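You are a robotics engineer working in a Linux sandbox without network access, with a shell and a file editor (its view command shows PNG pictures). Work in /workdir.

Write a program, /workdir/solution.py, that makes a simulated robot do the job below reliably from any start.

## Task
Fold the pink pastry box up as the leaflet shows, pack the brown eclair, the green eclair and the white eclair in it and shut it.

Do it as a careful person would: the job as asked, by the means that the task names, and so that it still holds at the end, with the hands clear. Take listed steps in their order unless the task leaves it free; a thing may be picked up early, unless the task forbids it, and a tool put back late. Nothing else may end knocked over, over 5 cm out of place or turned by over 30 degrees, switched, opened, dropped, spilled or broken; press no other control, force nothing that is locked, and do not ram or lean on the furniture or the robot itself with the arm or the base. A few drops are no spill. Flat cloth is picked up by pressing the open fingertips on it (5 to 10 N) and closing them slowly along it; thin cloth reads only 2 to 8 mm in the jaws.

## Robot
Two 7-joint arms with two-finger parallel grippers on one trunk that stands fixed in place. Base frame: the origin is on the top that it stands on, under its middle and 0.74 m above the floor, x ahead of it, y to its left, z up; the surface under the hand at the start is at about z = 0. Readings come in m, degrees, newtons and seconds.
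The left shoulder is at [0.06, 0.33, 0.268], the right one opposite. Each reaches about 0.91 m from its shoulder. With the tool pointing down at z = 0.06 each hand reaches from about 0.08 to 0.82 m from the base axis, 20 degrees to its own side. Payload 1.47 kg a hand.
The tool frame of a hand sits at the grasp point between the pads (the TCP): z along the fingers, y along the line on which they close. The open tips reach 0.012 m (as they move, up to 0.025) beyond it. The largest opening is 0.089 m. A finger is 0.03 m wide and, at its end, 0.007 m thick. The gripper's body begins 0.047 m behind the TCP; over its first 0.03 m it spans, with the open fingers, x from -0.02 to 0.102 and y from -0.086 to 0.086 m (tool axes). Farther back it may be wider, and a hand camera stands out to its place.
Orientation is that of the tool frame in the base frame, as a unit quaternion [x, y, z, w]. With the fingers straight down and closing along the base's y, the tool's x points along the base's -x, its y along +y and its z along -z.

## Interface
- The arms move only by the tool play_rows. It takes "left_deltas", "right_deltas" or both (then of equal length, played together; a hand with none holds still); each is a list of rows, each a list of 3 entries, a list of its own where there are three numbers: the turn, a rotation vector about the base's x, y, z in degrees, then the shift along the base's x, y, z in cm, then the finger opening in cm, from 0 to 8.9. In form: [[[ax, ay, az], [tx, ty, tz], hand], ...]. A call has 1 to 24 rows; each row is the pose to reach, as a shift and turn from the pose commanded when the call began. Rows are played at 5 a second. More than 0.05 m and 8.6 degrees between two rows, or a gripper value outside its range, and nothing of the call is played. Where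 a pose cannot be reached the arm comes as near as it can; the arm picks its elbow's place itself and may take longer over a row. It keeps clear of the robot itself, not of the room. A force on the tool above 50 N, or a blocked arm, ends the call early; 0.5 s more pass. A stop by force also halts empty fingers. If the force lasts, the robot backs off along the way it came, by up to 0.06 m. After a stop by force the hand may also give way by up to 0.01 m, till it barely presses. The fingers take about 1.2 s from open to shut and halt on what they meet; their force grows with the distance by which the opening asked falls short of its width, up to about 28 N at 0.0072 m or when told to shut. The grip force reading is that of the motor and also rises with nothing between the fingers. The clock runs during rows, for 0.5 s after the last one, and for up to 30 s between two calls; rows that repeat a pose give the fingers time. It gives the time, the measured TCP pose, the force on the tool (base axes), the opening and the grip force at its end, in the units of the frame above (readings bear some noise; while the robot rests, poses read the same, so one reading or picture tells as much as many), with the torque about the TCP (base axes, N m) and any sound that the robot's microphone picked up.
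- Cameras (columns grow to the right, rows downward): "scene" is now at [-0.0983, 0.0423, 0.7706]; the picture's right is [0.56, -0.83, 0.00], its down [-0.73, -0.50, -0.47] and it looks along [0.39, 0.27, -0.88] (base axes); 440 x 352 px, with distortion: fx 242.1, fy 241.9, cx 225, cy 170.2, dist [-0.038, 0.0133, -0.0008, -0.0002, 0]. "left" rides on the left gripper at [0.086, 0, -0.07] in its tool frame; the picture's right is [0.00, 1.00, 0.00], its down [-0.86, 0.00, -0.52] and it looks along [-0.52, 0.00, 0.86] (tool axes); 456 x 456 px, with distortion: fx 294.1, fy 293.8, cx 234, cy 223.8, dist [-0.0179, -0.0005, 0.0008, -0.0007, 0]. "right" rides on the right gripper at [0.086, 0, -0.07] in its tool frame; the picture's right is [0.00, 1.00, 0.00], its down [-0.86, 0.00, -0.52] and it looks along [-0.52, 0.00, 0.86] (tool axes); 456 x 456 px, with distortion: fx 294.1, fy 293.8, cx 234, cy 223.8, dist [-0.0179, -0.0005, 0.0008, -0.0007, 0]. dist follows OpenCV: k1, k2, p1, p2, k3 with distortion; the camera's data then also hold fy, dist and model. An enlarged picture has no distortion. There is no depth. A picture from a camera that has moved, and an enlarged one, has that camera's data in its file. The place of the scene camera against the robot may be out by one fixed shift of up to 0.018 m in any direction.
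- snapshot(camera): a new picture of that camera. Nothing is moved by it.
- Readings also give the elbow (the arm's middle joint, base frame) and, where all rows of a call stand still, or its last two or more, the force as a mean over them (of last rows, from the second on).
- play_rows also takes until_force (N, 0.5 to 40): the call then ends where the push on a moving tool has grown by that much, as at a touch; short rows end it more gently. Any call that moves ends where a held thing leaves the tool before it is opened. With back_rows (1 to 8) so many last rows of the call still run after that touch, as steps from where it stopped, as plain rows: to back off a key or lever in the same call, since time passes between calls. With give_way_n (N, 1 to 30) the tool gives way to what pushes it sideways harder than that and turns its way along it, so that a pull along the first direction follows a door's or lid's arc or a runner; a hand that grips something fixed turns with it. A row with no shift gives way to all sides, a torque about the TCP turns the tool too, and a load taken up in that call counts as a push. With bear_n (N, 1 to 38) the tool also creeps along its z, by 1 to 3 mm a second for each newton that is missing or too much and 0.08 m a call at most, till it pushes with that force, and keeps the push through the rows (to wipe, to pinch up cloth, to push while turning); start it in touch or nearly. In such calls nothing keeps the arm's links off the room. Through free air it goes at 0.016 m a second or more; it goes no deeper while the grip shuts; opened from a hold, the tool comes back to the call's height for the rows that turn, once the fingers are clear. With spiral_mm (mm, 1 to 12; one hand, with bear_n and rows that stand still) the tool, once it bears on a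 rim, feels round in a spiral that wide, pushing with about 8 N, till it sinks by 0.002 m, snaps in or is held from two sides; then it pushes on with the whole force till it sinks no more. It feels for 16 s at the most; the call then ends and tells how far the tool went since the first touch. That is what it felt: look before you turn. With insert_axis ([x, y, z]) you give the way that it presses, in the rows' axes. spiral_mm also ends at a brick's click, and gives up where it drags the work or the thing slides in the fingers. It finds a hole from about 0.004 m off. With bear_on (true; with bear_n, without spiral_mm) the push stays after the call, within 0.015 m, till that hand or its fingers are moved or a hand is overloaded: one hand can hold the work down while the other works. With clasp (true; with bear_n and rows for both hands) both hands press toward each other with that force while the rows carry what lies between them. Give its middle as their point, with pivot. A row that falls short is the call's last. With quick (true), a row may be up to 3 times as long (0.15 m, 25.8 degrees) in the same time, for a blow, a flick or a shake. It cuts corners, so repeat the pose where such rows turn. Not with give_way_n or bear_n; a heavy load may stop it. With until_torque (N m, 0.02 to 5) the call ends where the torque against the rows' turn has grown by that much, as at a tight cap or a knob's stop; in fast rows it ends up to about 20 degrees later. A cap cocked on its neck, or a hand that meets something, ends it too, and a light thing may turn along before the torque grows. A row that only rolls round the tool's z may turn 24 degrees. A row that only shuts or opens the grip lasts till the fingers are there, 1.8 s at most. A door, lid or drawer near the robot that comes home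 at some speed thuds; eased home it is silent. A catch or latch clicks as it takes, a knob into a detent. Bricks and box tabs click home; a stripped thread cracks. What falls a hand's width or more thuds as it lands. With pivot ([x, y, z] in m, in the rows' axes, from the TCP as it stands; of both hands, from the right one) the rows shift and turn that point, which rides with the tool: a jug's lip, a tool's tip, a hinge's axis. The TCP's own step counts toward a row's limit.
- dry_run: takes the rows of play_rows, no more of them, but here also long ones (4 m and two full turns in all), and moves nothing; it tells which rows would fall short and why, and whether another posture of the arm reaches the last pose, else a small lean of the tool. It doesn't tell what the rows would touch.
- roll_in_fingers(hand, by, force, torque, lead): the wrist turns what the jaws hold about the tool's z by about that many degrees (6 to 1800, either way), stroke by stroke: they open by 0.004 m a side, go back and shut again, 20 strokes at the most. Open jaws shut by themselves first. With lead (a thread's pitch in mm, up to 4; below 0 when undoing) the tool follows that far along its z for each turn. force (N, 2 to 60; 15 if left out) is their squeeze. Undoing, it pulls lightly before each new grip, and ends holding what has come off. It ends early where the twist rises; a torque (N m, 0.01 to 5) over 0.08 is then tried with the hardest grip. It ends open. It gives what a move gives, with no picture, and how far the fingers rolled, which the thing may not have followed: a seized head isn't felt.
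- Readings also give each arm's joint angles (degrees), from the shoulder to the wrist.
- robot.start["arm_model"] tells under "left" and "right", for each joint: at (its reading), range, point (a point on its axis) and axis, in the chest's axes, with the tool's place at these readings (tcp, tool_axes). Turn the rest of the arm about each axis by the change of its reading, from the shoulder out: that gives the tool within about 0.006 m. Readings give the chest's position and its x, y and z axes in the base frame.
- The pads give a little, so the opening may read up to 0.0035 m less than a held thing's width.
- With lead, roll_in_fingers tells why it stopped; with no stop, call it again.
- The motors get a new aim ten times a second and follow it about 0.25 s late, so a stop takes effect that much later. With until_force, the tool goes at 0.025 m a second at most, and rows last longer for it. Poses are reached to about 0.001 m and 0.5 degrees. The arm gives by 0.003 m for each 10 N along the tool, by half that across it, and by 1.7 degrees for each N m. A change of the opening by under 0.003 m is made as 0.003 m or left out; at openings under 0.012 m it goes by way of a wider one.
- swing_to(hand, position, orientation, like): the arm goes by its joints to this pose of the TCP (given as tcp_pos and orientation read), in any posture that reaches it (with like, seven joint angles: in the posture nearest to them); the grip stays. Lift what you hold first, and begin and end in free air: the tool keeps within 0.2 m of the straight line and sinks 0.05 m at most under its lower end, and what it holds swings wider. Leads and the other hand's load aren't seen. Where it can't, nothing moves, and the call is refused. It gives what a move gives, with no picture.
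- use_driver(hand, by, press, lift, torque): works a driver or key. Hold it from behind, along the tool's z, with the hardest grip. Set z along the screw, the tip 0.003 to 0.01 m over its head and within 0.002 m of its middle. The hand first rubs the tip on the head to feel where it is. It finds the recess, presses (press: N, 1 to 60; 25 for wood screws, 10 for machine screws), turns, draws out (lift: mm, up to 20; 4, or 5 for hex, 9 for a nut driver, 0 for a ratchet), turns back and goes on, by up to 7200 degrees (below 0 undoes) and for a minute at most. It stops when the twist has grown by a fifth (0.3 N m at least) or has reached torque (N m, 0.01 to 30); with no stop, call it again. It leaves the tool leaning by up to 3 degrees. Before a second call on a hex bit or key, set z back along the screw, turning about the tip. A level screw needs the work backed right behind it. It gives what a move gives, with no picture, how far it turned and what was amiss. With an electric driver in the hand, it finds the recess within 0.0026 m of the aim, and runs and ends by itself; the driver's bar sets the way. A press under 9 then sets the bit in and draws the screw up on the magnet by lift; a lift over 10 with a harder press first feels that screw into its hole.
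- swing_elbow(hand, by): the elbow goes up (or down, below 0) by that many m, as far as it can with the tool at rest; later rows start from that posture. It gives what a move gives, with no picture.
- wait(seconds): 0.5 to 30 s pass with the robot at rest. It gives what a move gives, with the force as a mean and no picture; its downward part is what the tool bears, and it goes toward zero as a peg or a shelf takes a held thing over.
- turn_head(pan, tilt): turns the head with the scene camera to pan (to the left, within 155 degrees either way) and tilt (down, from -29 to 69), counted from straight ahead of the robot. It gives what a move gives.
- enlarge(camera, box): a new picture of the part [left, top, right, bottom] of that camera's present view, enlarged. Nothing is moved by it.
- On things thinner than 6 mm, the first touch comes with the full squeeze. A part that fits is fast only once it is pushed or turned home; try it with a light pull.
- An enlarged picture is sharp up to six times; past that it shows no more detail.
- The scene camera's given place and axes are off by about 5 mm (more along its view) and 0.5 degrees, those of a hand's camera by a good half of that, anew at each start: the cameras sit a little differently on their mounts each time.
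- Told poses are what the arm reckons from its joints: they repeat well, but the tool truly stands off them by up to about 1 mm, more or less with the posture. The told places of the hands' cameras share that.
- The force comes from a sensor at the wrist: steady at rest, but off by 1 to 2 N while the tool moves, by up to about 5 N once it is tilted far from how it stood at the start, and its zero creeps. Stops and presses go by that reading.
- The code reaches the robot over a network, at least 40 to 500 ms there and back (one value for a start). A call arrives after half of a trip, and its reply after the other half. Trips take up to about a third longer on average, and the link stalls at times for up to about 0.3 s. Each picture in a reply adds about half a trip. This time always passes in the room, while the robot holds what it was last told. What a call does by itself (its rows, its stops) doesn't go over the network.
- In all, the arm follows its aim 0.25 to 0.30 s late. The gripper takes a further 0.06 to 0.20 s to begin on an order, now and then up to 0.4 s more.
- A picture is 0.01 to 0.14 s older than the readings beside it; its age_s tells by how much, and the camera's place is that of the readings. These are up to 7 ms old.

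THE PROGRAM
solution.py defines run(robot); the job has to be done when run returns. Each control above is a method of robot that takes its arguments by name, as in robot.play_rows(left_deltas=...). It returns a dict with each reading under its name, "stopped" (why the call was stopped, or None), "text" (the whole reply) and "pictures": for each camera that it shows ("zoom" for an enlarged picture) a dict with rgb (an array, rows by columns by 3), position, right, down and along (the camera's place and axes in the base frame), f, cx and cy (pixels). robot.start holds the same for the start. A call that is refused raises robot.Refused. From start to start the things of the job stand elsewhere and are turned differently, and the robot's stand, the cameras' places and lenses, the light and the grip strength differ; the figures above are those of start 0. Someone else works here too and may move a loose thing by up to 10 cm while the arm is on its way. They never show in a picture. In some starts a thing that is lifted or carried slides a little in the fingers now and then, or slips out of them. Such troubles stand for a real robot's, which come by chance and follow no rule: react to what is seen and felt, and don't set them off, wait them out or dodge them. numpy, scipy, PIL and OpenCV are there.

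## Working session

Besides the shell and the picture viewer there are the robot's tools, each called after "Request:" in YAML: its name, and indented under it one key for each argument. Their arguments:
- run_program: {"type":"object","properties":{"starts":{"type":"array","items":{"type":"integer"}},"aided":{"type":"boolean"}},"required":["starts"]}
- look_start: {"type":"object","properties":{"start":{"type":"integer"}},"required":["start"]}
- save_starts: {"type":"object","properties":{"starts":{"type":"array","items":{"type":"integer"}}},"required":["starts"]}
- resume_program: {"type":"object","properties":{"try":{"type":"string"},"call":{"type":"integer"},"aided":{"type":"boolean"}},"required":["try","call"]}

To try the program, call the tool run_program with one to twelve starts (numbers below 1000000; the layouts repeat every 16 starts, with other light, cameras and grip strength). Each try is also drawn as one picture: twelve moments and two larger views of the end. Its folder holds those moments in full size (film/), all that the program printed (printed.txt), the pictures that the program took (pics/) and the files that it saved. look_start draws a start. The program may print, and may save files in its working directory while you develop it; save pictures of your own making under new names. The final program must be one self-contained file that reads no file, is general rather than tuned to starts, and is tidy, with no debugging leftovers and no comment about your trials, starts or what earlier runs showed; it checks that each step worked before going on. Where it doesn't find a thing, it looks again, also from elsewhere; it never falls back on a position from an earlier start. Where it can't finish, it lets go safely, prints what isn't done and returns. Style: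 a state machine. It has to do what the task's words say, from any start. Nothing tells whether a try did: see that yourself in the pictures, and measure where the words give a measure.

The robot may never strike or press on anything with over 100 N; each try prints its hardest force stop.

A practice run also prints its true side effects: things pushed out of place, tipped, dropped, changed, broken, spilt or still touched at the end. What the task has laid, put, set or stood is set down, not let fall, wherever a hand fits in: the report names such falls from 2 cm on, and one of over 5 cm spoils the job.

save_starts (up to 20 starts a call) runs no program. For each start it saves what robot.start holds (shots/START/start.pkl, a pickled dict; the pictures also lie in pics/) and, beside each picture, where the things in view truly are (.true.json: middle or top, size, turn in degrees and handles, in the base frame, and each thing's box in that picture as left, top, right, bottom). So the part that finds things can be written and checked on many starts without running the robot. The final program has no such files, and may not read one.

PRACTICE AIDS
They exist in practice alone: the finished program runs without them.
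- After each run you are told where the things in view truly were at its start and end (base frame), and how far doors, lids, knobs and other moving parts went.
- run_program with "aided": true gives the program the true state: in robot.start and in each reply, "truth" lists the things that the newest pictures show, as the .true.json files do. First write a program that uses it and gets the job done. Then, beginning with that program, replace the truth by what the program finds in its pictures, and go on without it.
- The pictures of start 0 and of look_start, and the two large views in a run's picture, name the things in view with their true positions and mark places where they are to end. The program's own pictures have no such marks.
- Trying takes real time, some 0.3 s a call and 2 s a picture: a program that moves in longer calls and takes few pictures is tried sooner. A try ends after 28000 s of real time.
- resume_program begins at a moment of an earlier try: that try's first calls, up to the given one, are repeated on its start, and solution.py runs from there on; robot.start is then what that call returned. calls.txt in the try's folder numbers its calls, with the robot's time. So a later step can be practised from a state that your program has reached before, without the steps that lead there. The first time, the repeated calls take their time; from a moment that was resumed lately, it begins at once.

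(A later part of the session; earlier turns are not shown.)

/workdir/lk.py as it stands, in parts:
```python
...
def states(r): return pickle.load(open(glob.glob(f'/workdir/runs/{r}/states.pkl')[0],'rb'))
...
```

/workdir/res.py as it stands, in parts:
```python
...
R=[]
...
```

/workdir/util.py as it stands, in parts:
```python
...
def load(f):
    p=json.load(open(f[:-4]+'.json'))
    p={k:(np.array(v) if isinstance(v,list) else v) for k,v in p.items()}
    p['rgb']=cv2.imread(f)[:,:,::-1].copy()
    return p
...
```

```bash
cd /workdir && cat res.py && cat build.sh && wc -l src/*.py && ls
```

```text
"""res.py RUN:CALL[:max_states] ... : build solution.py resuming from the states that began at these calls"""
import sys,pickle,subprocess,numpy as np
R=[]
for a in sys.argv[1:]:
    r,c,m=(a.split(':')+[999])[:3];S=pickle.load(open(f'runs/{r}/states.pkl','rb'));n,s=[x for x in S if x[1]['call']==int(c)][0]
    q=[x['left_joint angles']+x['right_joint angles'] for k,_,_,x in pickle.load(open(f'runs/{r}/trace.pkl','rb')) if k<=int(c) and 'left_joint angles' in x][-1]
    if len(s['groups'])>=7 and int(r[:3])<73: s['groups'].insert(-7,['checking the back ears'])
    R.append((q,int(m),('plan' if n in('fold','shift','pick') else n,s)))
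subprocess.run(['./build.sh','k'])
open('solution.py','a').write(f"RESUME=pickle.loads({pickle.dumps(R)!r})\n")
#!/bin/bash
cd /workdir; cat src/*.py > /tmp/lib.py; cp /tmp/lib.py solution.py; for f in "$@"; do cat dev/$f.py >> solution.py; done; python3 -m py_compile solution.py
   199 src/a_geometry.py
   131 src/b_arm.py
   130 src/c_rig.py
   303 src/d_plan.py
   400 src/e_see.py
   415 src/f_fold.py
   184 src/g_stage.py
   188 src/h_eyes.py
   313 src/i_move.py
   284 src/j_job.py
  2547 total
__pycache__
build.sh
d.sh
dev
dry.py
ed.py
fake.py
last.sh
lay.py
lays.py
lg.py
lg.sh
lk.py
mk.sh
mont.py
pics
py
res.py
runs
shots
solution.py
src
src_068
src_072
src_076
src_077
src_078
start0
topdown.py
util.py
view
```

```bash
cd /workdir && cat src/j_job.py
```

```text
# ---------------------------------------------------------------- the state machine

State = enum.Enum("State", "SURVEY FIND_TRAY CLEAR CALIBRATE PLAN SHIFT FOLD REVIEW PICK CARRY FIND_ECLAIR "
                           "RESTORE RECOVER RETIRE DONE")

WORK_PLACE = np.array([0.25, 0, 0])
COMFORT = 3.8      # a team that costs more has little room
PATIENCE = 7       # setbacks at one step


class Job:
    """One method for each state; each gives the next state."""

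    RESUME = {State.SHIFT: State.PLAN, State.FOLD: State.PLAN,
              State.PICK: State.FIND_ECLAIR, State.CARRY: State.FIND_ECLAIR}
    GIVE_UP = {State.RESTORE: State.RETIRE, State.RETIRE: State.DONE}

    def __init__(self, robot):
        self.rig, self.world = Rig(robot), World()
        self.eyes = Eyes(self.rig, self.world)
        self.groups = folding_steps() + packing_steps() + [[Closing()]]
        self.onward = []            # the poses that the box has yet to be brought through
        self.leaflet_home = None    # set while the leaflet stands aside
        self.unchecked = {}         # the folds of a step that was begun
        self.shifts = self.setbacks = 0

    def run(self):
        state = State.SURVEY
        while state is not State.DONE:
            try:
                state = getattr(self, state.name.lower())()
            except Trouble as trouble:
                state = self.after_trouble(state, trouble)
        undone = list(dict.fromkeys(step.title for group in self.groups for step in group))
        undone += ["putting the leaflet back"] * bool(self.leaflet_home)
        print("Not done: " + ", ".join(undone) if undone else "The box is folded, packed and shut.")

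    def after_trouble(self, state, trouble):
        print(f"{state.name}: {trouble}")
        self.setbacks += 0.4 if isinstance(trouble, Refusal) else 1
        if state is not State.RECOVER:
            self.resume = self.RESUME.get(state, state)
        if self.setbacks > PATIENCE:
            self.resume, self.setbacks = self.GIVE_UP.get(self.resume, State.RESTORE), 0
        return self.resume if State.DONE is self.resume or State.RECOVER is state else State.RECOVER

    def survey(self):
        rig = self.rig
        for hand in HANDS:
            rig.swing(hand, np.append(rig.joints(hand)[0], resting(rig, hand)[0].joints[0, 1:]))
        for hand in HANDS:
            now, rest = rig.joints(hand), resting(rig, hand)[0].joints[0]
            for joints in np.linspace(now, rest, int(abs(now[0]) / 45) + 2)[1:]:
                rig.swing(hand, joints)
        self.overview = self.eyes.survey()
        return State.FIND_TRAY

    def find_tray(self):
        """Looks where the overview shows an eclair, then at what it left hidden."""
        world = self.world
        cues = [place.origin for place in pastry_places(self.overview, world, 0.008)[:2]]
        hidden = table_poses(world, 0.04, [0])
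        hidden = hidden[(world.table_margin(hidden) > 0.05) & ~np.any([view.sees(hidden) for view in self.overview], 0)]
        for _ in range(8):
            if world.eclairs:
                cues = [np.mean([place.origin for place in world.eclairs.values()], 0)]
            elif len(hidden) and not cues:
                cues = [hidden[(length(hidden[:, None] - hidden) < 0.13).sum(1).argmax()]]
            if cues:
                hidden = hidden[length(hidden - cues[0]) > 0.13]
                self.eyes.eclairs(self.eyes.hand_view(cues.pop(0), 0.28))
            if len(world.eclairs) == 3 and world.tray is not NOWHERE:
                return State.CLEAR
        raise Trouble("the eclairs are not to be seen")

    def move_leaflet(self, goals):
        """Slides the leaflet to one of the first goals that a hand can take it to; tells whether there was one."""
        rig, world = self.rig, self.world
        plans = itertools.islice((plan for plan in leaflet_teams(rig, world, goals) if plan[1]), 12)
        _, team, goal = min(plans, key=lambda plan: max(plan[0], COMFORT), default=[None] * 3)
        if team:
            take_places(rig, world, team)
            if self.eyes.leaflet() > 0.02:
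                raise Refusal("the leaflet has been moved")
            self.leaflet_home = self.leaflet_home or world.leaflet
            slide_leaflet(rig, world, team[0].hand, team[0].way, goal)
            self.eyes.leaflet()
        return bool(team)

    def clear(self):
        """Slides the leaflet aside if it stands where the hands will work."""
        world = self.world
        if world.leaflet_distance(WORK_PLACE) < 0.16:
            goals = table_poses(world, 0.025, [world.leaflet.yaw])
            room = length(placed(LEAFLET_RIM, goals) - WORK_PLACE).min(1)
            order = np.argsort(0.1 * length(goals - world.leaflet.pose) - np.minimum(room, 0.36))
            self.move_leaflet(goals[order][room[order] > 0.12])
        return State.CALIBRATE

    def calibrate(self):
        self.eyes.calibrate()
        return State.PLAN

    def blocks_leaflet(self, box, angles):
        then = copy.copy(self.world)
        then.box, then.angles = box, angles
        return self.leaflet_home and all(leaflet_track(then, goal) is None for goal in around(self.leaflet_home)[:4])

    def rate(self, step, box, angles):
        """A step's cost and best team. Nothing is done at the table's edge, nor the box shut in the leaflet's way."""
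        in_the_way = isinstance(step, Closing) and self.blocks_leaflet(box, {**angles, **step.result})
        if in_the_way or self.world.table_margin(box.origin) < 0.04:
            return np.inf, None
        return step.best(self.rig, self.world, box, angles)

    def plan(self):
        world = self.world
        self.groups = [group for group in self.groups if group]
        if not self.groups:
            return State.RESTORE
        plans = [(*self.rate(step, world.box, world.angles), step) for step in self.groups[0]]
        cost, self.team, self.step = min(plans, key=cost_of)
        if cost > COMFORT + 2.5 * self.shifts:
            return State.SHIFT
        return {Packing: State.PICK, Reviewing: State.REVIEW}.get(type(self.step), State.FOLD)

    def worth(self, box):
        """How well a place serves the coming steps, up to the first that it does not; in front is better."""
        angles, total = dict(self.world.angles), 6 * min(box.origin[0] - 0.1, 0)
        for group in self.groups:
            costs = []
            for step in group:
                costs.append(self.rate(step, box, angles)[0])
                if costs[-1] < np.inf:
                    angles.update(step.result)
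                    total += 1 / (1 + (costs[-1] / COMFORT) ** 2)
            if max(costs) > COMFORT:
                break
        return total

    def best_track(self, mover):
        """The poses that lead to the best of the places that serve the next step; none if the box is best left."""
        rig, world = self.rig, self.world
        found = [[world.box.pose]] * bool(self.team)
        for count, track in enumerate(box_tracks(rig, world, mover)):
            serves = any(self.rate(step, Place(*track[-1]), world.angles)[1] for step in self.groups[0])
            if serves and mover.team(rig, world, *track[-2:]):
                found.append(track)
            if len(found) > 16 or (found and count > 700):
                break
        if not found or self.shifts > 2 * PATIENCE:
            self.eyes.eclairs(self.eyes.hand_view(world.tray.origin, 0.28))
            self.eyes.leaflet()
            raise Trouble("no place on the table serves for the next step")
        return max(found, key=lambda track: self.worth(Place(*track[-1])) - 0.1 * len(track))[1:]

    def shift(self):
        """Brings the box a leg nearer to a place where the hands have room for the next steps."""
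        rig, world = self.rig, self.world
        self.shifts += 1
        mover = Carrying() if max(world.angles["left side"], world.angles["right side"]) > 48 else Dragging()
        poses, self.onward = self.onward, []
        if not (poses and mover.team(rig, world, world.box.pose, poses[0])):
            poses = self.best_track(mover)
        team = poses and mover.team(rig, world, world.box.pose, poses[0])
        if team:
            take_places(rig, world, team)
            self.eyes.confirm_box()
            mover.do(rig, world.box, team[0].hand, team[0].way)
            world.box = Place(*poses[0])
            self.eyes.box()
            self.onward = poses[1:]
        return State.PLAN

    def tick_off(self):
        done = self.step.is_done(self.world)
        if done:
            self.groups[0].remove(self.step)
            self.shifts = self.setbacks = 0
            self.onward = []
            if self.step.locks:
                self.world.locked = self.step.result
                self.world.angles.update(self.step.result)
        return done

    def check_fold(self):
        """Looks at what a step has done to the box, and tells whether it has worked."""
        self.eyes.box(self.unchecked, self.step.witnesses)
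        self.unchecked = {}
        return self.tick_off()

    def fold(self):
        rig, world, step = self.rig, self.world, self.step
        take_places(rig, world, self.team[:2])
        self.eyes.confirm_box()
        self.unchecked = step.result
        step.run(rig, world, self.team)
        if not self.check_fold():
            raise Trouble(step.title + " has not worked")
        return State.PLAN

    def review(self):
        """Puts the folds that have come undone back on the list."""
        angles = {step.name: self.world.angles[step.name] for step in self.step.steps}
        self.eyes.box(angles, angles)
        self.groups[0] = [step for step in self.step.steps if not step.is_done(self.world)]
        return State.PLAN

    def pick(self):
        rig, world, packing = self.rig, self.world, self.step
        hand, expected = self.team[0].hand, world.eclairs[packing.colour]
        self.cues = [expected.origin]
        take_places(rig, world, self.team)
        self.eyes.confirm_box()
        if packing.colour not in self.eyes.eclairs(self.eyes.view(hand)):
            raise Trouble(f"the {packing.colour} eclair is not where it was")
        eclair = world.eclairs[packing.colour]
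        if length(eclair.origin - expected.origin) > 0.012 or abs(wrap(eclair.yaw - expected.yaw, 180)) > 10:
            raise Refusal(f"the {packing.colour} eclair has been moved")
        self.way = packing.adjusted(world.box, self.team[0].way, eclair)
        self.cues += list(world.box.to_base(self.way.points[::-5]))
        packing.pick(rig, world, hand, self.way)
        return State.CARRY

    def carry(self):
        """Brings the eclair to the box, makes sure that the box is still there, and stows it."""
        rig, world, packing, hand, way = self.rig, self.world, self.step, self.team[0].hand, self.way
        packing.carry(rig, world.box, hand, way, slice(1, 2))
        packing.carry(rig, world.box, hand, way, slice(1, way.rise + 1))
        self.eyes.confirm_box()
        packing.carry(rig, world.box, hand, way, slice(way.rise, -1))
        packing.stow(rig, world.box, hand, way)
        rig.shift(hand, 0.04 * Z, gap=0.089, rows=3)
        return State.FIND_ECLAIR

    def find_eclair(self):
        """Finds the eclair whose turn it is, and ticks it off if it lies in its slot."""
        colour, hand = self.step.colour, self.team[0].hand
        cues = [self.rig.pose(hand)[0], *self.cues, self.world.tray.origin, *(self.cues[0] + CORNERS * 0.08)]
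        views = itertools.chain([self.eyes.view(hand)], (self.eyes.hand_view(cue, 0.26) for cue in cues))
        if not any(colour in self.eyes.eclairs(view) for view in views):
            raise Trouble(f"the {colour} eclair is not to be seen")
        self.tick_off()
        return State.PLAN

    def restore(self):
        """Puts the leaflet back where it stood."""
        if self.leaflet_home:
            self.rest_arms()
            self.eyes.leaflet()
            if not self.move_leaflet(around(self.leaflet_home)):
                raise Trouble("the leaflet's way back is blocked")
            if length(self.world.leaflet.origin - self.leaflet_home.origin) > 0.04:
                raise Trouble("the leaflet is not back in its place")
            self.leaflet_home = None
        return State.RETIRE

    def recover(self):
        """Lets go of whatever is held, lifts the hands and looks again."""
        rig, world = self.rig, self.world
        for choice in world.team:
            world.shunned[choice.hand].append(choice.joints[0])
        if rig.carrying:
            self.step.put_back()
        for hand in HANDS:
            withdraw(rig, hand)
        if self.unchecked:
            self.check_fold()
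        elif self.resume is not State.SURVEY and world.box is not NOWHERE:
            self.eyes.box()
        return self.resume

    def rest_arms(self):
        take_places(self.rig, self.world, [resting(self.rig, hand)[0] for hand in HANDS])

    def retire(self):
        self.rest_arms()
        return State.DONE


def run(robot):
    Job(robot).run()
```

```bash
cd /workdir && cat dev/k.py && cat src/f_fold.py
```

```text
# ---- dev harness: logging and data collection
import time, pickle, sys, traceback
LOG=open('log.txt','w');T0=time.time();LOOKS=[];TRACE=[];NCALL=[0];TH={};CUR=[]
np.set_printoptions(precision=3,suppress=True,linewidth=200,legacy='1.25')
def log(*a): print(*a,file=LOG); LOG.flush()
def short(n): return ''.join(w[0] for w in n.split())
def P(p): return '(%d %d %.1f)'%(round(p.pose[0]*1e3),round(p.pose[1]*1e3),wrap(p.yaw))
class Spy:
    def __init__(s,r): s.r=r;s.start=r.start;s.Refused=r.Refused
    def __getattr__(s,n):
        def f(**k):
            NCALL[0]+=1
            try: r=getattr(s.r,n)(**k)
            except s.Refused:
                NCALL[0]-=1
                TRACE.append((NCALL[0],'refused',k,{a:b for a,b in JOB.rig.reading.items() if 'joint' in a}))
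                raise
            TRACE.append((NCALL[0],n,k,{a:b for a,b in r.items() if a not in('pictures','truth')}))
            if r.get('heard'): log('  heard',r['heard'])
            if n in('snapshot','enlarge') and r.get('pictures'):
                p=dict(next(iter(r['pictures'].values())));p['rgb']=cv2.imencode('.png',np.asarray(p['rgb'],np.uint8))[1]
                p.update(camera=k['camera'],joints={h:JOB.rig.joints(h) for h in HANDS},gap=dict(JOB.rig.gap),truth=r.get('truth'),call=NCALL[0]);CUR.append(p)
                for t in r.get('truth',[]): TH[t['name']]=t
            return r
        return f
def true_box(angles):
    A,B=[],[];angles=dict(angles)
    for n in PANELS:
        if 'pink pastry box '+n in TH: angles[n]=TH['pink pastry box '+n]['now']
    fr=panel_frames(angles)
    for n,p in PANELS.items():
        t=TH.get('pink pastry box '+n)
        if t and (p.parent=='floor' or 'pink pastry box '+p.parent in TH):
            ax,sh=fr[p.parent]; pv=p.pivot.copy()
            if 'ear' in n: pv[0]=np.sign(pv[0])*.1025
            A.append((ax@pv+sh)[:2]);B.append(t['pivot'][:2])
    b=TH.get('pink pastry box')
    if b: A.append([0,0]);B.append(b['centre'][:2])
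    if len(A)<3: return Place(*b['centre'][:2],b['yaw']) if b else None,angles
    A=np.array(A)@[1,1j];B=np.array(B)@[1,1j]
    w=((B-B.mean())*(A-A.mean()).conj()).sum();w/=abs(w);o=B.mean()-w*A.mean()
    return Place(o.real,o.imag,np.degrees(np.angle(w))),angles
def snap_state(j):
    w=j.world
    return dict(call=NCALL[0],places={k:getattr(w,k).pose for k in('box','leaflet','tray','table')},angles=dict(w.angles),eclairs={k:v.pose for k,v in w.eclairs.items()},
      offsets=j.eyes.offsets.copy(),known=j.eyes.known.copy(),groups=[[s.title for s in g] for g in j.groups],locked=w.locked,home=j.leaflet_home and j.leaflet_home.pose)
SEEN={};STATES=[]
def wrap_eyes(name):
    f=getattr(Eyes,name)
    def g(self,*a):
        w=self.world;before=snap_state(JOB);old=w.box;true=None
        if name!='eclairs': CUR.clear()
        TH.clear()
        try:
            r=f(self,*a)
            if 'box' in name:
                r=length(w.box.origin-old.origin)
                e=''
                if TH:
                    b,an=true_box(w.angles)
                    if b:
                        b=Place(*b.pose[:2],old.yaw+wrap(b.yaw-old.yaw));true=snap_state(JOB);true['places']['box']=b.pose;true['angles']=an;d=w.box.pose-b.pose
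                        e=(P(Place(*d)) if (np.abs(d)>[.0025,.0025,1]).any() else '')+' '.join(f'{short(n)}{w.angles[n]-v:+.0f}' for n,v in an.items() if abs(w.angles[n]-v)>(30 if n in FRONT[1:] else 7));e=e and 'ERR'+e
                    if len(CUR)>4: e+=f' v{len(CUR)}'
                ch={n:v for n,v in w.angles.items() if abs(v-SEEN.get(n,0))>5};SEEN.update(ch)
                if ch or r>.008 or e: log('  box',P(w.box)*bool(r>.008),*[f'{short(n)}={v:.0f}' for n,v in ch.items()],e)
            elif name=='eclairs': log('  ecl',''.join(k[0] for k in r),*[P(Place(*w.box.to_local(v.origin)[:2],wrap(v.yaw-w.box.yaw,180))) for k,v in w.eclairs.items() if k in r and length(v.origin-w.box.origin)<.1])
            elif name=='leaflet': log('  lf',P(w.leaflet),*([round(length(w.leaflet.origin[:2]-TH['leaflet']['centre'][:2])*1e3)] if 'leaflet' in TH else []))
            elif name=='survey': log('  ',P(w.box),P(w.leaflet),P(w.table))
            return r
        finally: LOOKS.append(dict(kind=name,args=[copy.copy(x) for x in a] if 'box' in name else None,before=before,after=snap_state(JOB),pics=list(CUR),true=true));CUR.clear()
    setattr(Eyes,name,g)
def wrap_state(s):
    n=s.name.lower();f=getattr(Job,n)
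    def g(self):
        STATES.append((n,snap_state(self)))
        x=''
        if n=='fold': x=short(self.step.title)[2:]+f' {sum(c.cost for c in self.team):.0f}'
        if n!='plan': log(s.name,f"#{NCALL[0]} t{self.rig.reading['time_s']:.0f}",x)
        return f(self) if sum(x[0]!='plan' for x in STATES)<=MAX_STATES else State.DONE
    setattr(Job,n,g)
_at=Job.after_trouble
def at(self,state,e):
    log('TROUBLE',str(e)[:110],*[f.name+':'+str(f.lineno) for f in traceback.extract_tb(e.__traceback__) if f.name not in('g','run','play','call')])
    import io,contextlib
    with contextlib.redirect_stdout(io.StringIO()): r=_at(self,state,e)
    return r if self.setbacks<=MAX_SETBACKS else State.DONE
Job.after_trouble=at
_tr=travel
def travel(rig,world,goals,*a):
    if a: log('  astray')
    try: _tr(rig,world,goals,*a)
    except Trouble as e:
        if 'no free' in str(e): pickle.dump((snap_state(JOB),{h:rig.joints(h) for h in HANDS},dict(rig.gap),goals),open(f'route{NCALL[0]}.pkl','wb'))
        raise
MAX_SETBACKS=5;MAX_STATES=999;RESUME=None
def run(robot):
    global JOB,MAX_STATES
    for n in('box','confirm_box','eclairs','leaflet','survey','calibrate'): wrap_eyes(n)
    for s in list(State)[:-1]: wrap_state(s)
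    JOB=j=Job(Spy(robot));w=j.world
    try:
        if RESUME:
            _,MAX_STATES,(n,s)=min(RESUME,key=lambda r:length(np.array(r[0])-(robot.start['left_joint angles']+robot.start['right_joint angles'])));NCALL[0]=s['call']
            for k,v in s['places'].items(): setattr(w,k,Place(*v))
            w.angles=s['angles'];w.locked=s.get('locked',{});w.eclairs={k:Place(*v) for k,v in s['eclairs'].items()};j.eyes.offsets[:]=s['offsets'];j.eyes.known=s['known'];SEEN.update(w.angles)
            j.groups=[[x for x in g if x.title in k] for g,k in zip(j.groups[len(j.groups)-len(s['groups']):],s['groups'])];j.leaflet_home=None if s['home'] is None else Place(*s['home']);j.eyes.calibration=s['offsets'].copy()
            j.survey=lambda:(j.eyes.head_view(0),State[n.upper()])[1]
        j.run()
    except Exception: log(traceback.format_exc()[-900:])
    finally:
        log('END',f"t{j.rig.reading['time_s']:.0f} real {time.time()-T0:.0f} left",sum(map(len,j.groups)));pickle.dump(LOOKS,open('looks.pkl','wb'));pickle.dump(STATES,open('states.pkl','wb'));pickle.dump(TRACE,open('trace.pkl','wb'))


# ---------------------------------------------------------------- holding and folding

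ABOVE_WALLS = 0.075
EDGE_PUSH = 19


def standing_on(spots, tool, gap, normal=Z):
    """The TCP that puts the foremost part of the fingertips on a spot of a surface."""
    corners = np.array([(x * FINGER_HALF_WIDTH, y * (gap / 2 + FINGER_THICKNESS), tip_reach(gap))
                        for x in (-1, 1) for y in (-1, 1)]) @ tool.T
    return np.asarray(spots) - corners[corners @ normal < (corners @ normal).min() + 1e-4].mean(0)


def track(box, points, tools, gaps):
    """Rows for Rig.play from poses in the box frame."""
    count = len(points)
    tools, gaps = np.broadcast_to(tools, (count, 3, 3)), np.broadcast_to(gaps, count)
    return list(zip(box.to_base(points), box.axes @ tools, gaps))


class Crease:
    """A panel's crease in the box frame, with the panel itself unfolded."""

    def __init__(self, name, angles):
        panel = PANELS[name]
        axes, shift = panel_frames(angles)[panel.parent]
        self.pivot = axes @ panel.pivot + shift
        self.outward, self.axis, self.up = axes @ panel.outward, axes @ panel.axis, axes @ Z

    def at(self, radius, degrees, behind=CARD / 2):
        """A point on the outer face of the panel folded that far."""
        c, s = np.cos(np.radians(degrees)), np.sin(np.radians(degrees))
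        return self.pivot + self.outward * (radius * c + behind * s) + self.up * (radius * s - behind * c)


def come_down(rig, hand, point, force=8):
    """Lowers the hand gently through what should be free air."""
    if rig.through(hand, point, until_force=force):
        raise Trouble("a hand met something on its way down")


def touch_down(rig, hand, point):
    """Lowers the hand to where it should touch; tells how much higher it did."""
    come_down(rig, hand, point + 0.005 * Z)
    if not rig.through(hand, point - 0.005 * Z, step=0.001, until_force=2):
        return 0
    return rig.aim[hand][0][2] - point[2]


def bear(rig, hand, push):
    """Pushes with a force and keeps pushing; gives how far the arm is strained by it."""
    strain = rig.give(hand) @ push
    rig.shift(hand, 0 * Z, rows=int(length(push) / 2.5), bear_n=float(push @ unit(strain)), bear_on=True,
              insert_axis=unit(strain).tolist())
    return strain


class Pressing:
    """Holds the box down with shut fingers on one of the spots, upright or leaning away from the work.

    The box can swivel under fingers that don't bear with their whole width; `swivel` is the cost of that.
    The hand leaves room for the panels to come to the `furthest` angles.
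    """

    def __init__(self, spots, away, force, leans=(20, 35), swivel=0.6, furthest=None):
        self.spots, self.away, self.force, self.leans = spots, away, force, leans
        self.swivel, self.furthest = swivel, furthest

    def ways(self, angles):
        leans = [(0, 0)] + [(lean, self.away + t) for lean in self.leans for t in (-60, 0, 60)]
        raised = {name: frame for name, frame in panel_frames(angles).items() if frame[0][2, 2] < 0.95}
        fingers, ways = grid((-0.008, 0.008), [0], np.arange(-0.07, 0.02, 0.005)), []
        for spot, (lean, toward), yaw in itertools.product(self.spots, leans, range(0, 360, 45)):
            tool = pointing_down(toward + yaw, lean, toward)
            point = standing_on([*spot, CARD], tool, 0)
            cost = lean / 100 + self.swivel * (abs(tool[2, 0]) > 0.1)
            ways.append(Way([point + tool[:, 2] * ABOVE_WALLS / tool[2, 2], point], tool, 0.0, cost, point))
        room = card_gap(raised, np.array([way.footing + fingers @ way.tool.T for way in ways]), 0.01)
        for way, lack in zip(ways, np.maximum(0.012 - room, 0)):
            way.cost += 100 * lack
        if self.furthest:
            palms = np.array([way.points[-1] + hand_centres(0)[:-4] @ way.tool.T for way in ways])
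            room *= card_gap(panel_frames({**angles, **self.furthest}), palms, RADIUS[PALM]) > 0.009
        return list(itertools.compress(ways, room > 0.003))

    def hold(self, rig, box, hand, way):
        touch_down(rig, hand, box.to_base(way.points[-1]))
        self.strain = bear(rig, hand, -self.force * (Z + 0.15 * heading(box.yaw + self.away)))

    def let_go(self, rig, box, hand, way):
        eased = rig.aim[hand][0] - self.strain
        rig.through(hand, [eased, eased + 0.015 * Z], rows=2)
        rig.aim[hand] = rig.pose(hand)
        rig.through(hand, box.to_base(way.points[0]))


class Squaring:
    """Presses both back ears down with open fingers, which draws the sides upright."""

    # finger gap and height of the tips, in mm
    STAGES = np.array([(88, 80), (88, 70), (88, 61), (75, 55), (62, 50), (54, 46), (54, 44), (54, 44)]) / 1000

    def ways(self, angles):
        ways = []
        for yaw, lean in itertools.product((90, 270), (0, 10, 20)):
            tool = pointing_down(yaw, lean, 90)
            path = np.array([[0, 0.07, z] - tool[:, 2] * tip_reach(gap) for gap, z in self.STAGES])
            ways.append(Way(path[[0, -1]], tool, self.STAGES[0, 0], lean / 50, path=path))
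        return ways

    def hold(self, rig, box, hand, way):
        rig.play({hand: track(box, way.path, way.tool, self.STAGES[:, 0])})

    def let_go(self, rig, box, hand, way):
        rig.through(hand, box.to_base(way.points[0]), step=0.008)


class Raising:
    """Lifts a flat panel by friction on its cut edge, then folds it past upright so that it stays."""

    def __init__(self, name, over, alongs):
        self.name, self.over, self.alongs = name, over, alongs
        self.crease = Crease(name, {})
        self.reach = PANELS[name].depth
        self.radius = self.reach - 0.006

    def ways(self, angles):
        crease, ways = self.crease, []
        out = bearing(crease.outward)
        for along, yaw, lean in itertools.product(self.alongs, (0, 180), (0, -20, 20)):
            tool = pointing_down(out + yaw, lean, out + 90)
            offset = standing_on(crease.outward * FINGER_HALF_WIDTH, tool, 0) + crease.axis * along
            start = crease.at(self.reach + 0.01, 0)
            end = crease.at(self.reach + 0.01, self.over * 0.47)
            spots = [start + ABOVE_WALLS * Z, start, crease.at(self.radius, 45), crease.at(self.radius, 90),
                     crease.at(self.radius, self.over), end + 0.025 * Z]
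            ways.append(Way(spots + offset, tool, 0.0, abs(lean) / 60, crease.at(-0.02, 0) + crease.axis * along,
                            offset=offset, thrust=crease.outward))
        return ways

    def feel_edge(self, rig, box, hand, way):
        """Touches the table and the edge; gives the map from card points to TCP points."""
        error = Z * (touch_down(rig, hand, box.to_base(way.points[1])) - 0.0002)
        edge, outward = box.to_base(self.crease.at(self.reach, 0) + way.offset) + error, box.axes @ self.crease.outward
        rig.through(hand, box.to_base(way.points[1]) + error + 0.0007 * Z)
        for _ in range(3):
            touched = rig.through(hand, edge - 0.006 * outward + 0.0006 * Z, box.axes @ way.tool,
                                  step=0.001, until_force=2.5)
            early = (rig.aim[hand][0] - edge) @ outward
            if early < 0.0025:
                break
        error = error + outward * early * touched
        return lambda points: box.to_base(np.add(points, way.offset)) + error

    def squeezed_arc(self, rig, box, hand, crease, reach, angles=(0, 0, 0, 5, 12, 21, 30, 39, 48)):
        """The edge's way through the angles, with the push that makes it follow."""
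        give = box.axes.T @ rig.give(hand) @ box.axes
        return np.array([crease.at(reach, a) + give @ (EDGE_PUSH * (crease.at(0, a) - crease.at(1, a)) - Z * (a == 0))
                         for a in angles])

    def do(self, rig, box, hand, way):
        """A first stroke leaves the edge off the table, so that the second can take it well above the fingertip."""
        place, at = self.feel_edge(rig, box, hand, way), self.crease.at
        arc = functools.partial(self.squeezed_arc, rig, box, hand, self.crease, self.reach)
        rig.through(hand, place([*arc(), *(at(self.reach + 0.007, a) for a in (44, 32, 20, 6))]))
        over = [at(self.radius - 0.002 * (a < 70 or a > 125), a) for a in np.linspace(57, self.over, 12)]
        rig.through(hand, place([*(arc((18, 24, 32, 40, 48)) - 0.009 * Z), *over, over[-1]]))
        back = [at(self.radius, a) for a in np.linspace(self.over, self.over * 0.47, 6)[1:]]
        rig.through(hand, [*place([*back, at(self.reach + 0.01, self.over * 0.47)]), box.to_base(way.points[-1])])


class RaisingFront(Raising):
    """The front wall hangs behind two more creases: its edge is first bent off the table."""

    def __init__(self):
        super().__init__("front wall", 103, (0,))
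        self.reach, self.radius = 0.108, 0.089

    def do(self, rig, box, hand, way):
        place = self.feel_edge(rig, box, hand, way)
        top = Crease("wall top", {})
        top.pivot = top.pivot - 0.0035 * Y
        under = [top.at(0.045, 56), top.at(0.045, 56), top.at(0.07, 45), top.at(0.062, 2), top.at(0.062, 2)]
        rig.through(hand, place([*self.squeezed_arc(rig, box, hand, top, 0.0525), *under]))
        lift = [self.crease.at(0.102, a) - 0.012 * Z for a in np.linspace(8, 80, 12)]
        curl = [Y * y + Z * z for y, z in ((-0.055, 0.09), (-0.04, 0.087), (-0.028, 0.078), (-0.024, 0.067))]
        rig.through(hand, place(lift + curl + curl[-1:]), step=0.008)
        rig.through(hand, place(curl[::-1] + [Y * -0.115 + Z * 0.085, Y * -0.115 + Z * 0.12]))


def lid_frame(back, lid=0):
    return panel_frames({"back wall": back, "lid": lid})["lid"]


class Lifting:
    """Takes the lid by a wing and swings it off the table with the back wall."""

    name = "back wall"
    GAP = 0.024

    def ways(self, angles):
        ways = []
        for word, yaw, lean in itertools.product(HANDS, (90, 270), (22, 35, 48)):
            wing = Crease(word + " lid wing", {})
            tool = turn(wing.axis, 8) @ pointing_down(yaw, lean, 90)
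            point = wing.at(0.026, 97, 0) + 0.01 * Y - tool[:, 2] * tip_reach(0)
            poses = [(axes @ point + shift, axes @ tool) for axes, shift in map(lid_frame, np.linspace(0, 60, 16))]
            keys = [(point + 0.05 * Z, tool), *poses[::3], (poses[-1][0] + 0.02 * Z, poses[-1][1])]
            ways.append(Way(*zip(*keys), self.GAP, 0.4 * (lean > 40), poses=poses))
        return ways

    def do(self, rig, box, hand, way):
        come_down(rig, hand, box.to_base(way.points[1]))
        rig.grip(hand, 0)
        rig.play({hand: track(box, *zip(*way.poses), 0.0)})
        rig.grip(hand, self.GAP)
        rig.through(hand, box.to_base(way.points[-1]))


def on_panel(name, angles, radius, tool):
    """The TCP that puts shut fingertips on the middle line of a panel's outer face."""
    axes, shift = panel_frames(angles)[name]
    return standing_on(axes @ (PANELS[name].pivot + radius * Y - CARD / 2 * Z) + shift, tool, 0, -axes[:, 2])


class Pushing:
    """Gets under the end of the lid and pushes the back wall upright."""

    name = "back wall"
    # angles of the back wall and the lid, and where on the lid the finger bears
    STAGES = [(50, 3, 0.115), (68, 5, 0.114), (85, 8, 0.112), (90, 18, 0.11)]

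    def tools(self):
        return [pointing_down(*choice) for choice in itertools.product(range(0, 360, 90), (20, 35, 48), (55, 90, 125))]

    def paths(self, angles):
        under = min(angles["back wall"] + 0.7 * angles["lid"] - 6, 36)
        beyond_flap = np.interp(angles["lid flap"], (15, 38), (0.18, 0.145))
        stages = [(under, 0, beyond_flap), (under, 0, 0.118), (under / 2 + 25, 0, 0.116)] + self.STAGES
        for tool in self.tools():
            path = np.array([on_panel("lid", {"back wall": back, "lid": lid}, radius, tool)
                             for back, lid, radius in stages])
            wedge = under + np.degrees(np.arctan2(-tool[1, 2], -tool[2, 2]))
            if wedge > 42 and path[1, 2] > standing_on(0.002 * Z, tool, 0)[2]:
                yield tool, path

    @staticmethod
    def behind(tool, path):
        """Where the fingers are clear of the lid once it has sprung back."""
        return path[3] + 0.045 * Y - 0.04 * tool[:, 2]

    def ways(self, angles):
        return [Way([path[0] - 0.06 * tool[:, 2], *path[::2], self.behind(tool, path)], tool, 0.0, abs(tool[0, 2]),
                    path=path) for tool, path in self.paths(angles)]

    def do(self, rig, box, hand, way):
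        rig.through(hand, box.to_base([*way.path, *way.path[:2:-1], way.points[-1]]), step=0.012)


class Shutting(Pushing):
    """Pushes the lid over, then spans its crease: one finger presses, the other backs the box."""

    name = "lid"
    STAGES = Pushing.STAGES + [(90, 32, 0.102), (90, 45, 0.094), (90, 57, 0.084)]
    GAP = 0.085

    def tools(self):
        return [pointing_down(yaw, 33, 90) for yaw in (0, 180)]

    def astride(self, tool, lid):
        across = np.cross(X, tool[:, 2]) * self.GAP / 2
        ahead = 2 * across[1] - CARD
        height = (CARD / 2 + ahead * np.cos(np.radians(lid))) / np.sin(np.radians(lid))
        crease = Crease("lid", {"back wall": 90})
        return crease.pivot - ahead * Y + height * Z + across - tool[:, 2] * tip_reach(self.GAP)

    def ways(self, angles):
        return [Way([path[0] - 0.06 * tool[:, 2], *path[::2], *(self.astride(tool, lid) for lid in (64, 92, 55))],
                    tool, 0.0, path=path) for tool, path in self.paths(angles)]


class Tucking(Pressing):
    """Holds the front wall down while the lid comes over, then bends the flap in behind it."""

    # angles of the lid and the flap, and where on the flap the finger bears
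    BEND = [(64, 30, 0.034), (64, 45, 0.034), (64, 60, 0.033), (64, 74, 0.031), (64, 88, 0.029), (64, 102, 0.027),
            (64, 116, 0.026)]
    LEAD = [(lid, 118, 0.026) for lid in (66, 68, 70, 72, 74, 75)]

    GAP = 0.017

    def __init__(self):
        super().__init__([(0, -0.066, 0.046)], 90, 12)

    def hold(self, rig, box, hand, way):
        rig.through(hand, box.to_base(way.points[-1] + 0.006 * Z))
        rig.through(hand, box.to_base(way.points[-1] - 0.008 * Z), step=0.002, until_force=4)
        self.strain = bear(rig, hand, -self.force * Z)

    def let_go(self, rig, box, hand, way):
        """Comes off the wall and out from under the flap."""
        free = way.points[-1] + 0.007 * Z
        out = free - 0.04 * Y + 0.02 * Z
        rig.through(hand, [rig.aim[hand][0] - self.strain, *box.to_base([free, out])], rows=2)
        rig.through(hand, box.to_base(out * [1, 1, 0] + (way.path[0] + 0.01) * Z), gap=0.0)

    def on_flap(self, tool, lid, flap, wanted):
        """As near to the flap's edge as the front wall lets the finger come."""
        for radius in np.arange(wanted, 0.016, -0.001):
            point = on_panel("lid flap", {"back wall": 90, "lid": lid, "lid flap": flap}, radius, tool)
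            if point[2] > standing_on(0.057 * Z, tool, 0)[2]:
                return point
        return None

    def ways(self, angles):
        ways, flatter = [], [(64, flap, 0.034) for flap in (-15, 0, 15) if flap > angles["lid flap"] - 25]
        for yaw, toward in itertools.product((0, 180), (-90, -100, -80)):
            tool = pointing_down(yaw, 54, toward)
            point = self.spots[0] - tool[:, 2] * tip_reach(self.GAP)
            path = [self.on_flap(tool, *stage) for stage in flatter + self.BEND + self.LEAD]
            if path[-1] is not None:
                ways.append(Way([point - 0.07 * tool[:, 2], point], tool, self.GAP, abs(toward + 90) / 30,
                                path=np.array(path)))
        return ways


class Sweeping:
    """Swings an ear of a raised side inward with an upright finger."""

    def __init__(self, name, over, dwell=0):
        self.name, self.over, self.dwell = name, over, dwell

    def path(self, angles, tool, degrees):
        panel = PANELS[self.name]
        side, inward = Crease(panel.parent, {}), -PANELS[panel.parent].outward
        points = []
        for a, height in zip(np.radians(degrees), np.interp(degrees, (60, 130), (0.028, 0.012))):
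            hinge = side.at(height, angles[panel.parent], 0) * X + panel.pivot * Y + 0.012 * Z
            ahead = inward * np.cos(a) - panel.outward * np.sin(a)
            girth = np.abs(ahead @ tool[:, :2]) @ [FINGER_HALF_WIDTH, 0.008] + CARD / 2
            points.append(hinge + 0.036 * (panel.outward * np.cos(a) + inward * np.sin(a)) - ahead * girth)
        return np.array(points) - tool[:, 2] * tip_reach(0)

    def ways(self, angles):
        ways = []
        for yaw in range(0, 360, 30):
            tool = pointing_down(yaw)
            path = self.path(angles, tool, [angles[self.name] - 30, 50, self.over, 65])
            lift = (ABOVE_WALLS - 0.005) * Z
            ways.append(Way([path[0] + lift, *path, path[-1] + lift], tool, 0.0, angles=dict(angles)))
        return ways

    def do(self, rig, box, hand, way):
        sweep = [*np.linspace(way.angles[self.name] - 30, self.over, 12), *[self.over] * self.dwell,
                 *np.linspace(self.over, 65, 5)]
        come_down(rig, hand, box.to_base(way.points[1]))
        rig.through(hand, box.to_base([*self.path(way.angles, way.tool, sweep), way.points[-1]]), step=0.025)


class Rolling:
    """Rolls the inner wall over the ears, then takes the double wall between the fingers."""

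    name = "inner wall"
    # y and height of the outer pad's tip and the finger gap, in mm, and how far the hand leans out
    ROLL = [(-145, 120, 0, 0), (-145, 80, 0, 0), (-120, 84, 0, 0), (-87, 96, 0, 0), (-67, 96, 0, 0), (-49, 92, 0, 0),
            (-42, 85, 0, 0), (-41, 74, 0, 0), (-40, 60, 0, 0), (-82, 60, 45, 0), (-75, 48, 37, 0)]
    PINCH = [(-72, 36, 29, 0), (-71, 28, 22, 0), (-71, 22, 16, 0), (-70, 22, 8, 0), (-70, 22, 8, 0)]

    def stages(self, angles):
        """A wall that was rolled before and has sprung back is first pushed upright by the outer finger."""
        if angles["wall top"] + angles["inner wall"] < 65:
            return self.ROLL + self.PINCH
        _, y, z = Crease("front wall", {}).at(0.038, max(angles["front wall"] - 10, 15)) * 1000
        return [(-145, 85, 72, 36), (-135, z, 72, 36), (y, z, 72, 36), (-92, 32, 72, 36), (-72, 38, 72, 36),
                (-72, 38, 42, 24), *self.PINCH]

    def ways(self, angles):
        y, z, gaps, leans = (between(np.array(self.stages(angles)), (6, 6, 6, 5)) / (1000, 1000, 1000, 1)).T
        leans = np.array([turn(X, lean) for lean in leans])
        path = np.stack([0 * y, y, z], 1) + apply(leans, np.outer(gaps / 2, Y) + np.outer(tip_reach(gaps), Z))
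        keys = np.linspace(0, len(y) - 1, 7).astype(int)
        return [Way(points[keys], tools[keys], gaps[0], rows=(points, tools, gaps))
                for yaw, x in ((0, 0.035), (180, -0.035))
                for points, tools in [(path + x * X, leans @ pointing_down(yaw))]]

    def do(self, rig, box, hand, way):
        rig.play({hand: track(box, *way.rows)})

    def let_go(self, rig, box, hand, way):
        rig.grip(hand, 0.03)
        rig.shift(hand, 0.06 * Z)


class Seating:
    """Presses on top of the double wall, harder each time, till both tabs have clicked into the floor."""

    def ways(self, angles):
        ways = []
        for x, lean, off, yaw in itertools.product((-0.064, 0.064), (25, 38), (0, 25), range(0, 360, 90)):
            toward = off if x > 0 else 180 - off
            tool = pointing_down(toward + yaw, lean, toward)
            point = standing_on([x, -0.064, 0.055], tool, 0)
            ways.append(Way([point + 0.03 * Z, point], tool, 0.0, (lean + off) / 100))
        return ways

    def do(self, rig, box, hand, way):
        for force, aside in ((37, 0), (46, 0), (46, -0.003), (46, 0.003)):
            if rig.clicks < 2:
                point = box.to_base(way.points[-1] + aside * Y)
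                rig.through(hand, point + 0.008 * Z)
                rig.through(hand, [point - rig.give(hand) @ Z * force] * 2, step=0.003)
                rig.through(hand, point + 0.008 * Z)
        rig.through(hand, box.to_base(way.points[0]))
```

```bash
cd /workdir && python3 - <<'E'
s=open('res.py').read()
s=s.replace("('plan' if n in('fold','shift','pick') else n,s)","('plan',s)")
s=s.replace("    R.append(","    if r=='078_start115': s['eclairs']['brown']=np.array([0.093,-0.506,-20.])\n    R.append(")
open('res.py','w').write(s)
E
python3 res.py 078_start115:642:12 078_start108:727; python3 - <<'E'
import pickle
for r,c in(('078_start115',642),('078_start108',727)):
    S=pickle.load(open(f'/workdir/runs/{r}/states.pkl','rb'));n,s=[x for x in S if x[1]['call']==int(c)][0]
    print(n,s['places'],s['eclairs'],s['groups'],{k:round(v) for k,v in s['angles'].items()})
E
```

```text
find_eclair {'box': array([ 1.35339618e-01, -1.02736833e-01,  3.04286768e+02]), 'leaflet': array([-0.209375, -0.163125, 79.25    ]), 'tray': array([ 1.1525000e-01, -5.5250000e-01,  1.5171875e+02]), 'table': array([-0.15 , -0.175, 90.   ])} {'brown': array([ 5.887500e-02, -5.183750e-01,  1.490625e+02]), 'green': array([ 1.1912500e-01, -5.4862500e-01,  1.5046875e+02]), 'white': array([  0.1755  ,  -0.577375, 151.875   ])} [['packing the brown eclair'], ['packing the green eclair'], ['making room for the last eclair'], ['packing the white eclair'], ['folding the lid']] {'floor': 0, 'front wall': 89, 'wall top': 81, 'inner wall': 99, 'back wall': 30, 'lid': 12, 'lid flap': 43, 'left side': 89, 'left front ear': 89, 'left back ear': 86, 'left lid wing': 87, 'right side': 90, 'right front ear': 90, 'right back ear': 88, 'right lid wing': 87}
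recover {'box': array([ 1.60636951e-01, -9.99594857e-02,  2.90305686e+02]), 'leaflet': array([-0.204307, -0.23585 , 91.      ]), 'tray': array([ 4.8250000e-02, -5.2712500e-01,  1.1671875e+02]), 'table': array([-0.14227869, -0.17315246, 89.25      ])} {'white': array([ 1.6562500e-01, -9.5500000e-02,  1.1165625e+02]), 'green': array([ 1.4887500e-01, -4.7625000e-02,  1.0884375e+02]), 'brown': array([  0.184375,  -0.143875, 111.65625 ])} [['folding the lid']] {'floor': 0, 'front wall': 89, 'wall top': 81, 'inner wall': 99, 'back wall': 69, 'lid': 56, 'lid flap': 33, 'left side': 90, 'left front ear': 90, 'left back ear': 87, 'left lid wing': 88, 'right side': 90, 'right front ear': 90, 'right back ear': 86, 'right lid wing': 87}
```

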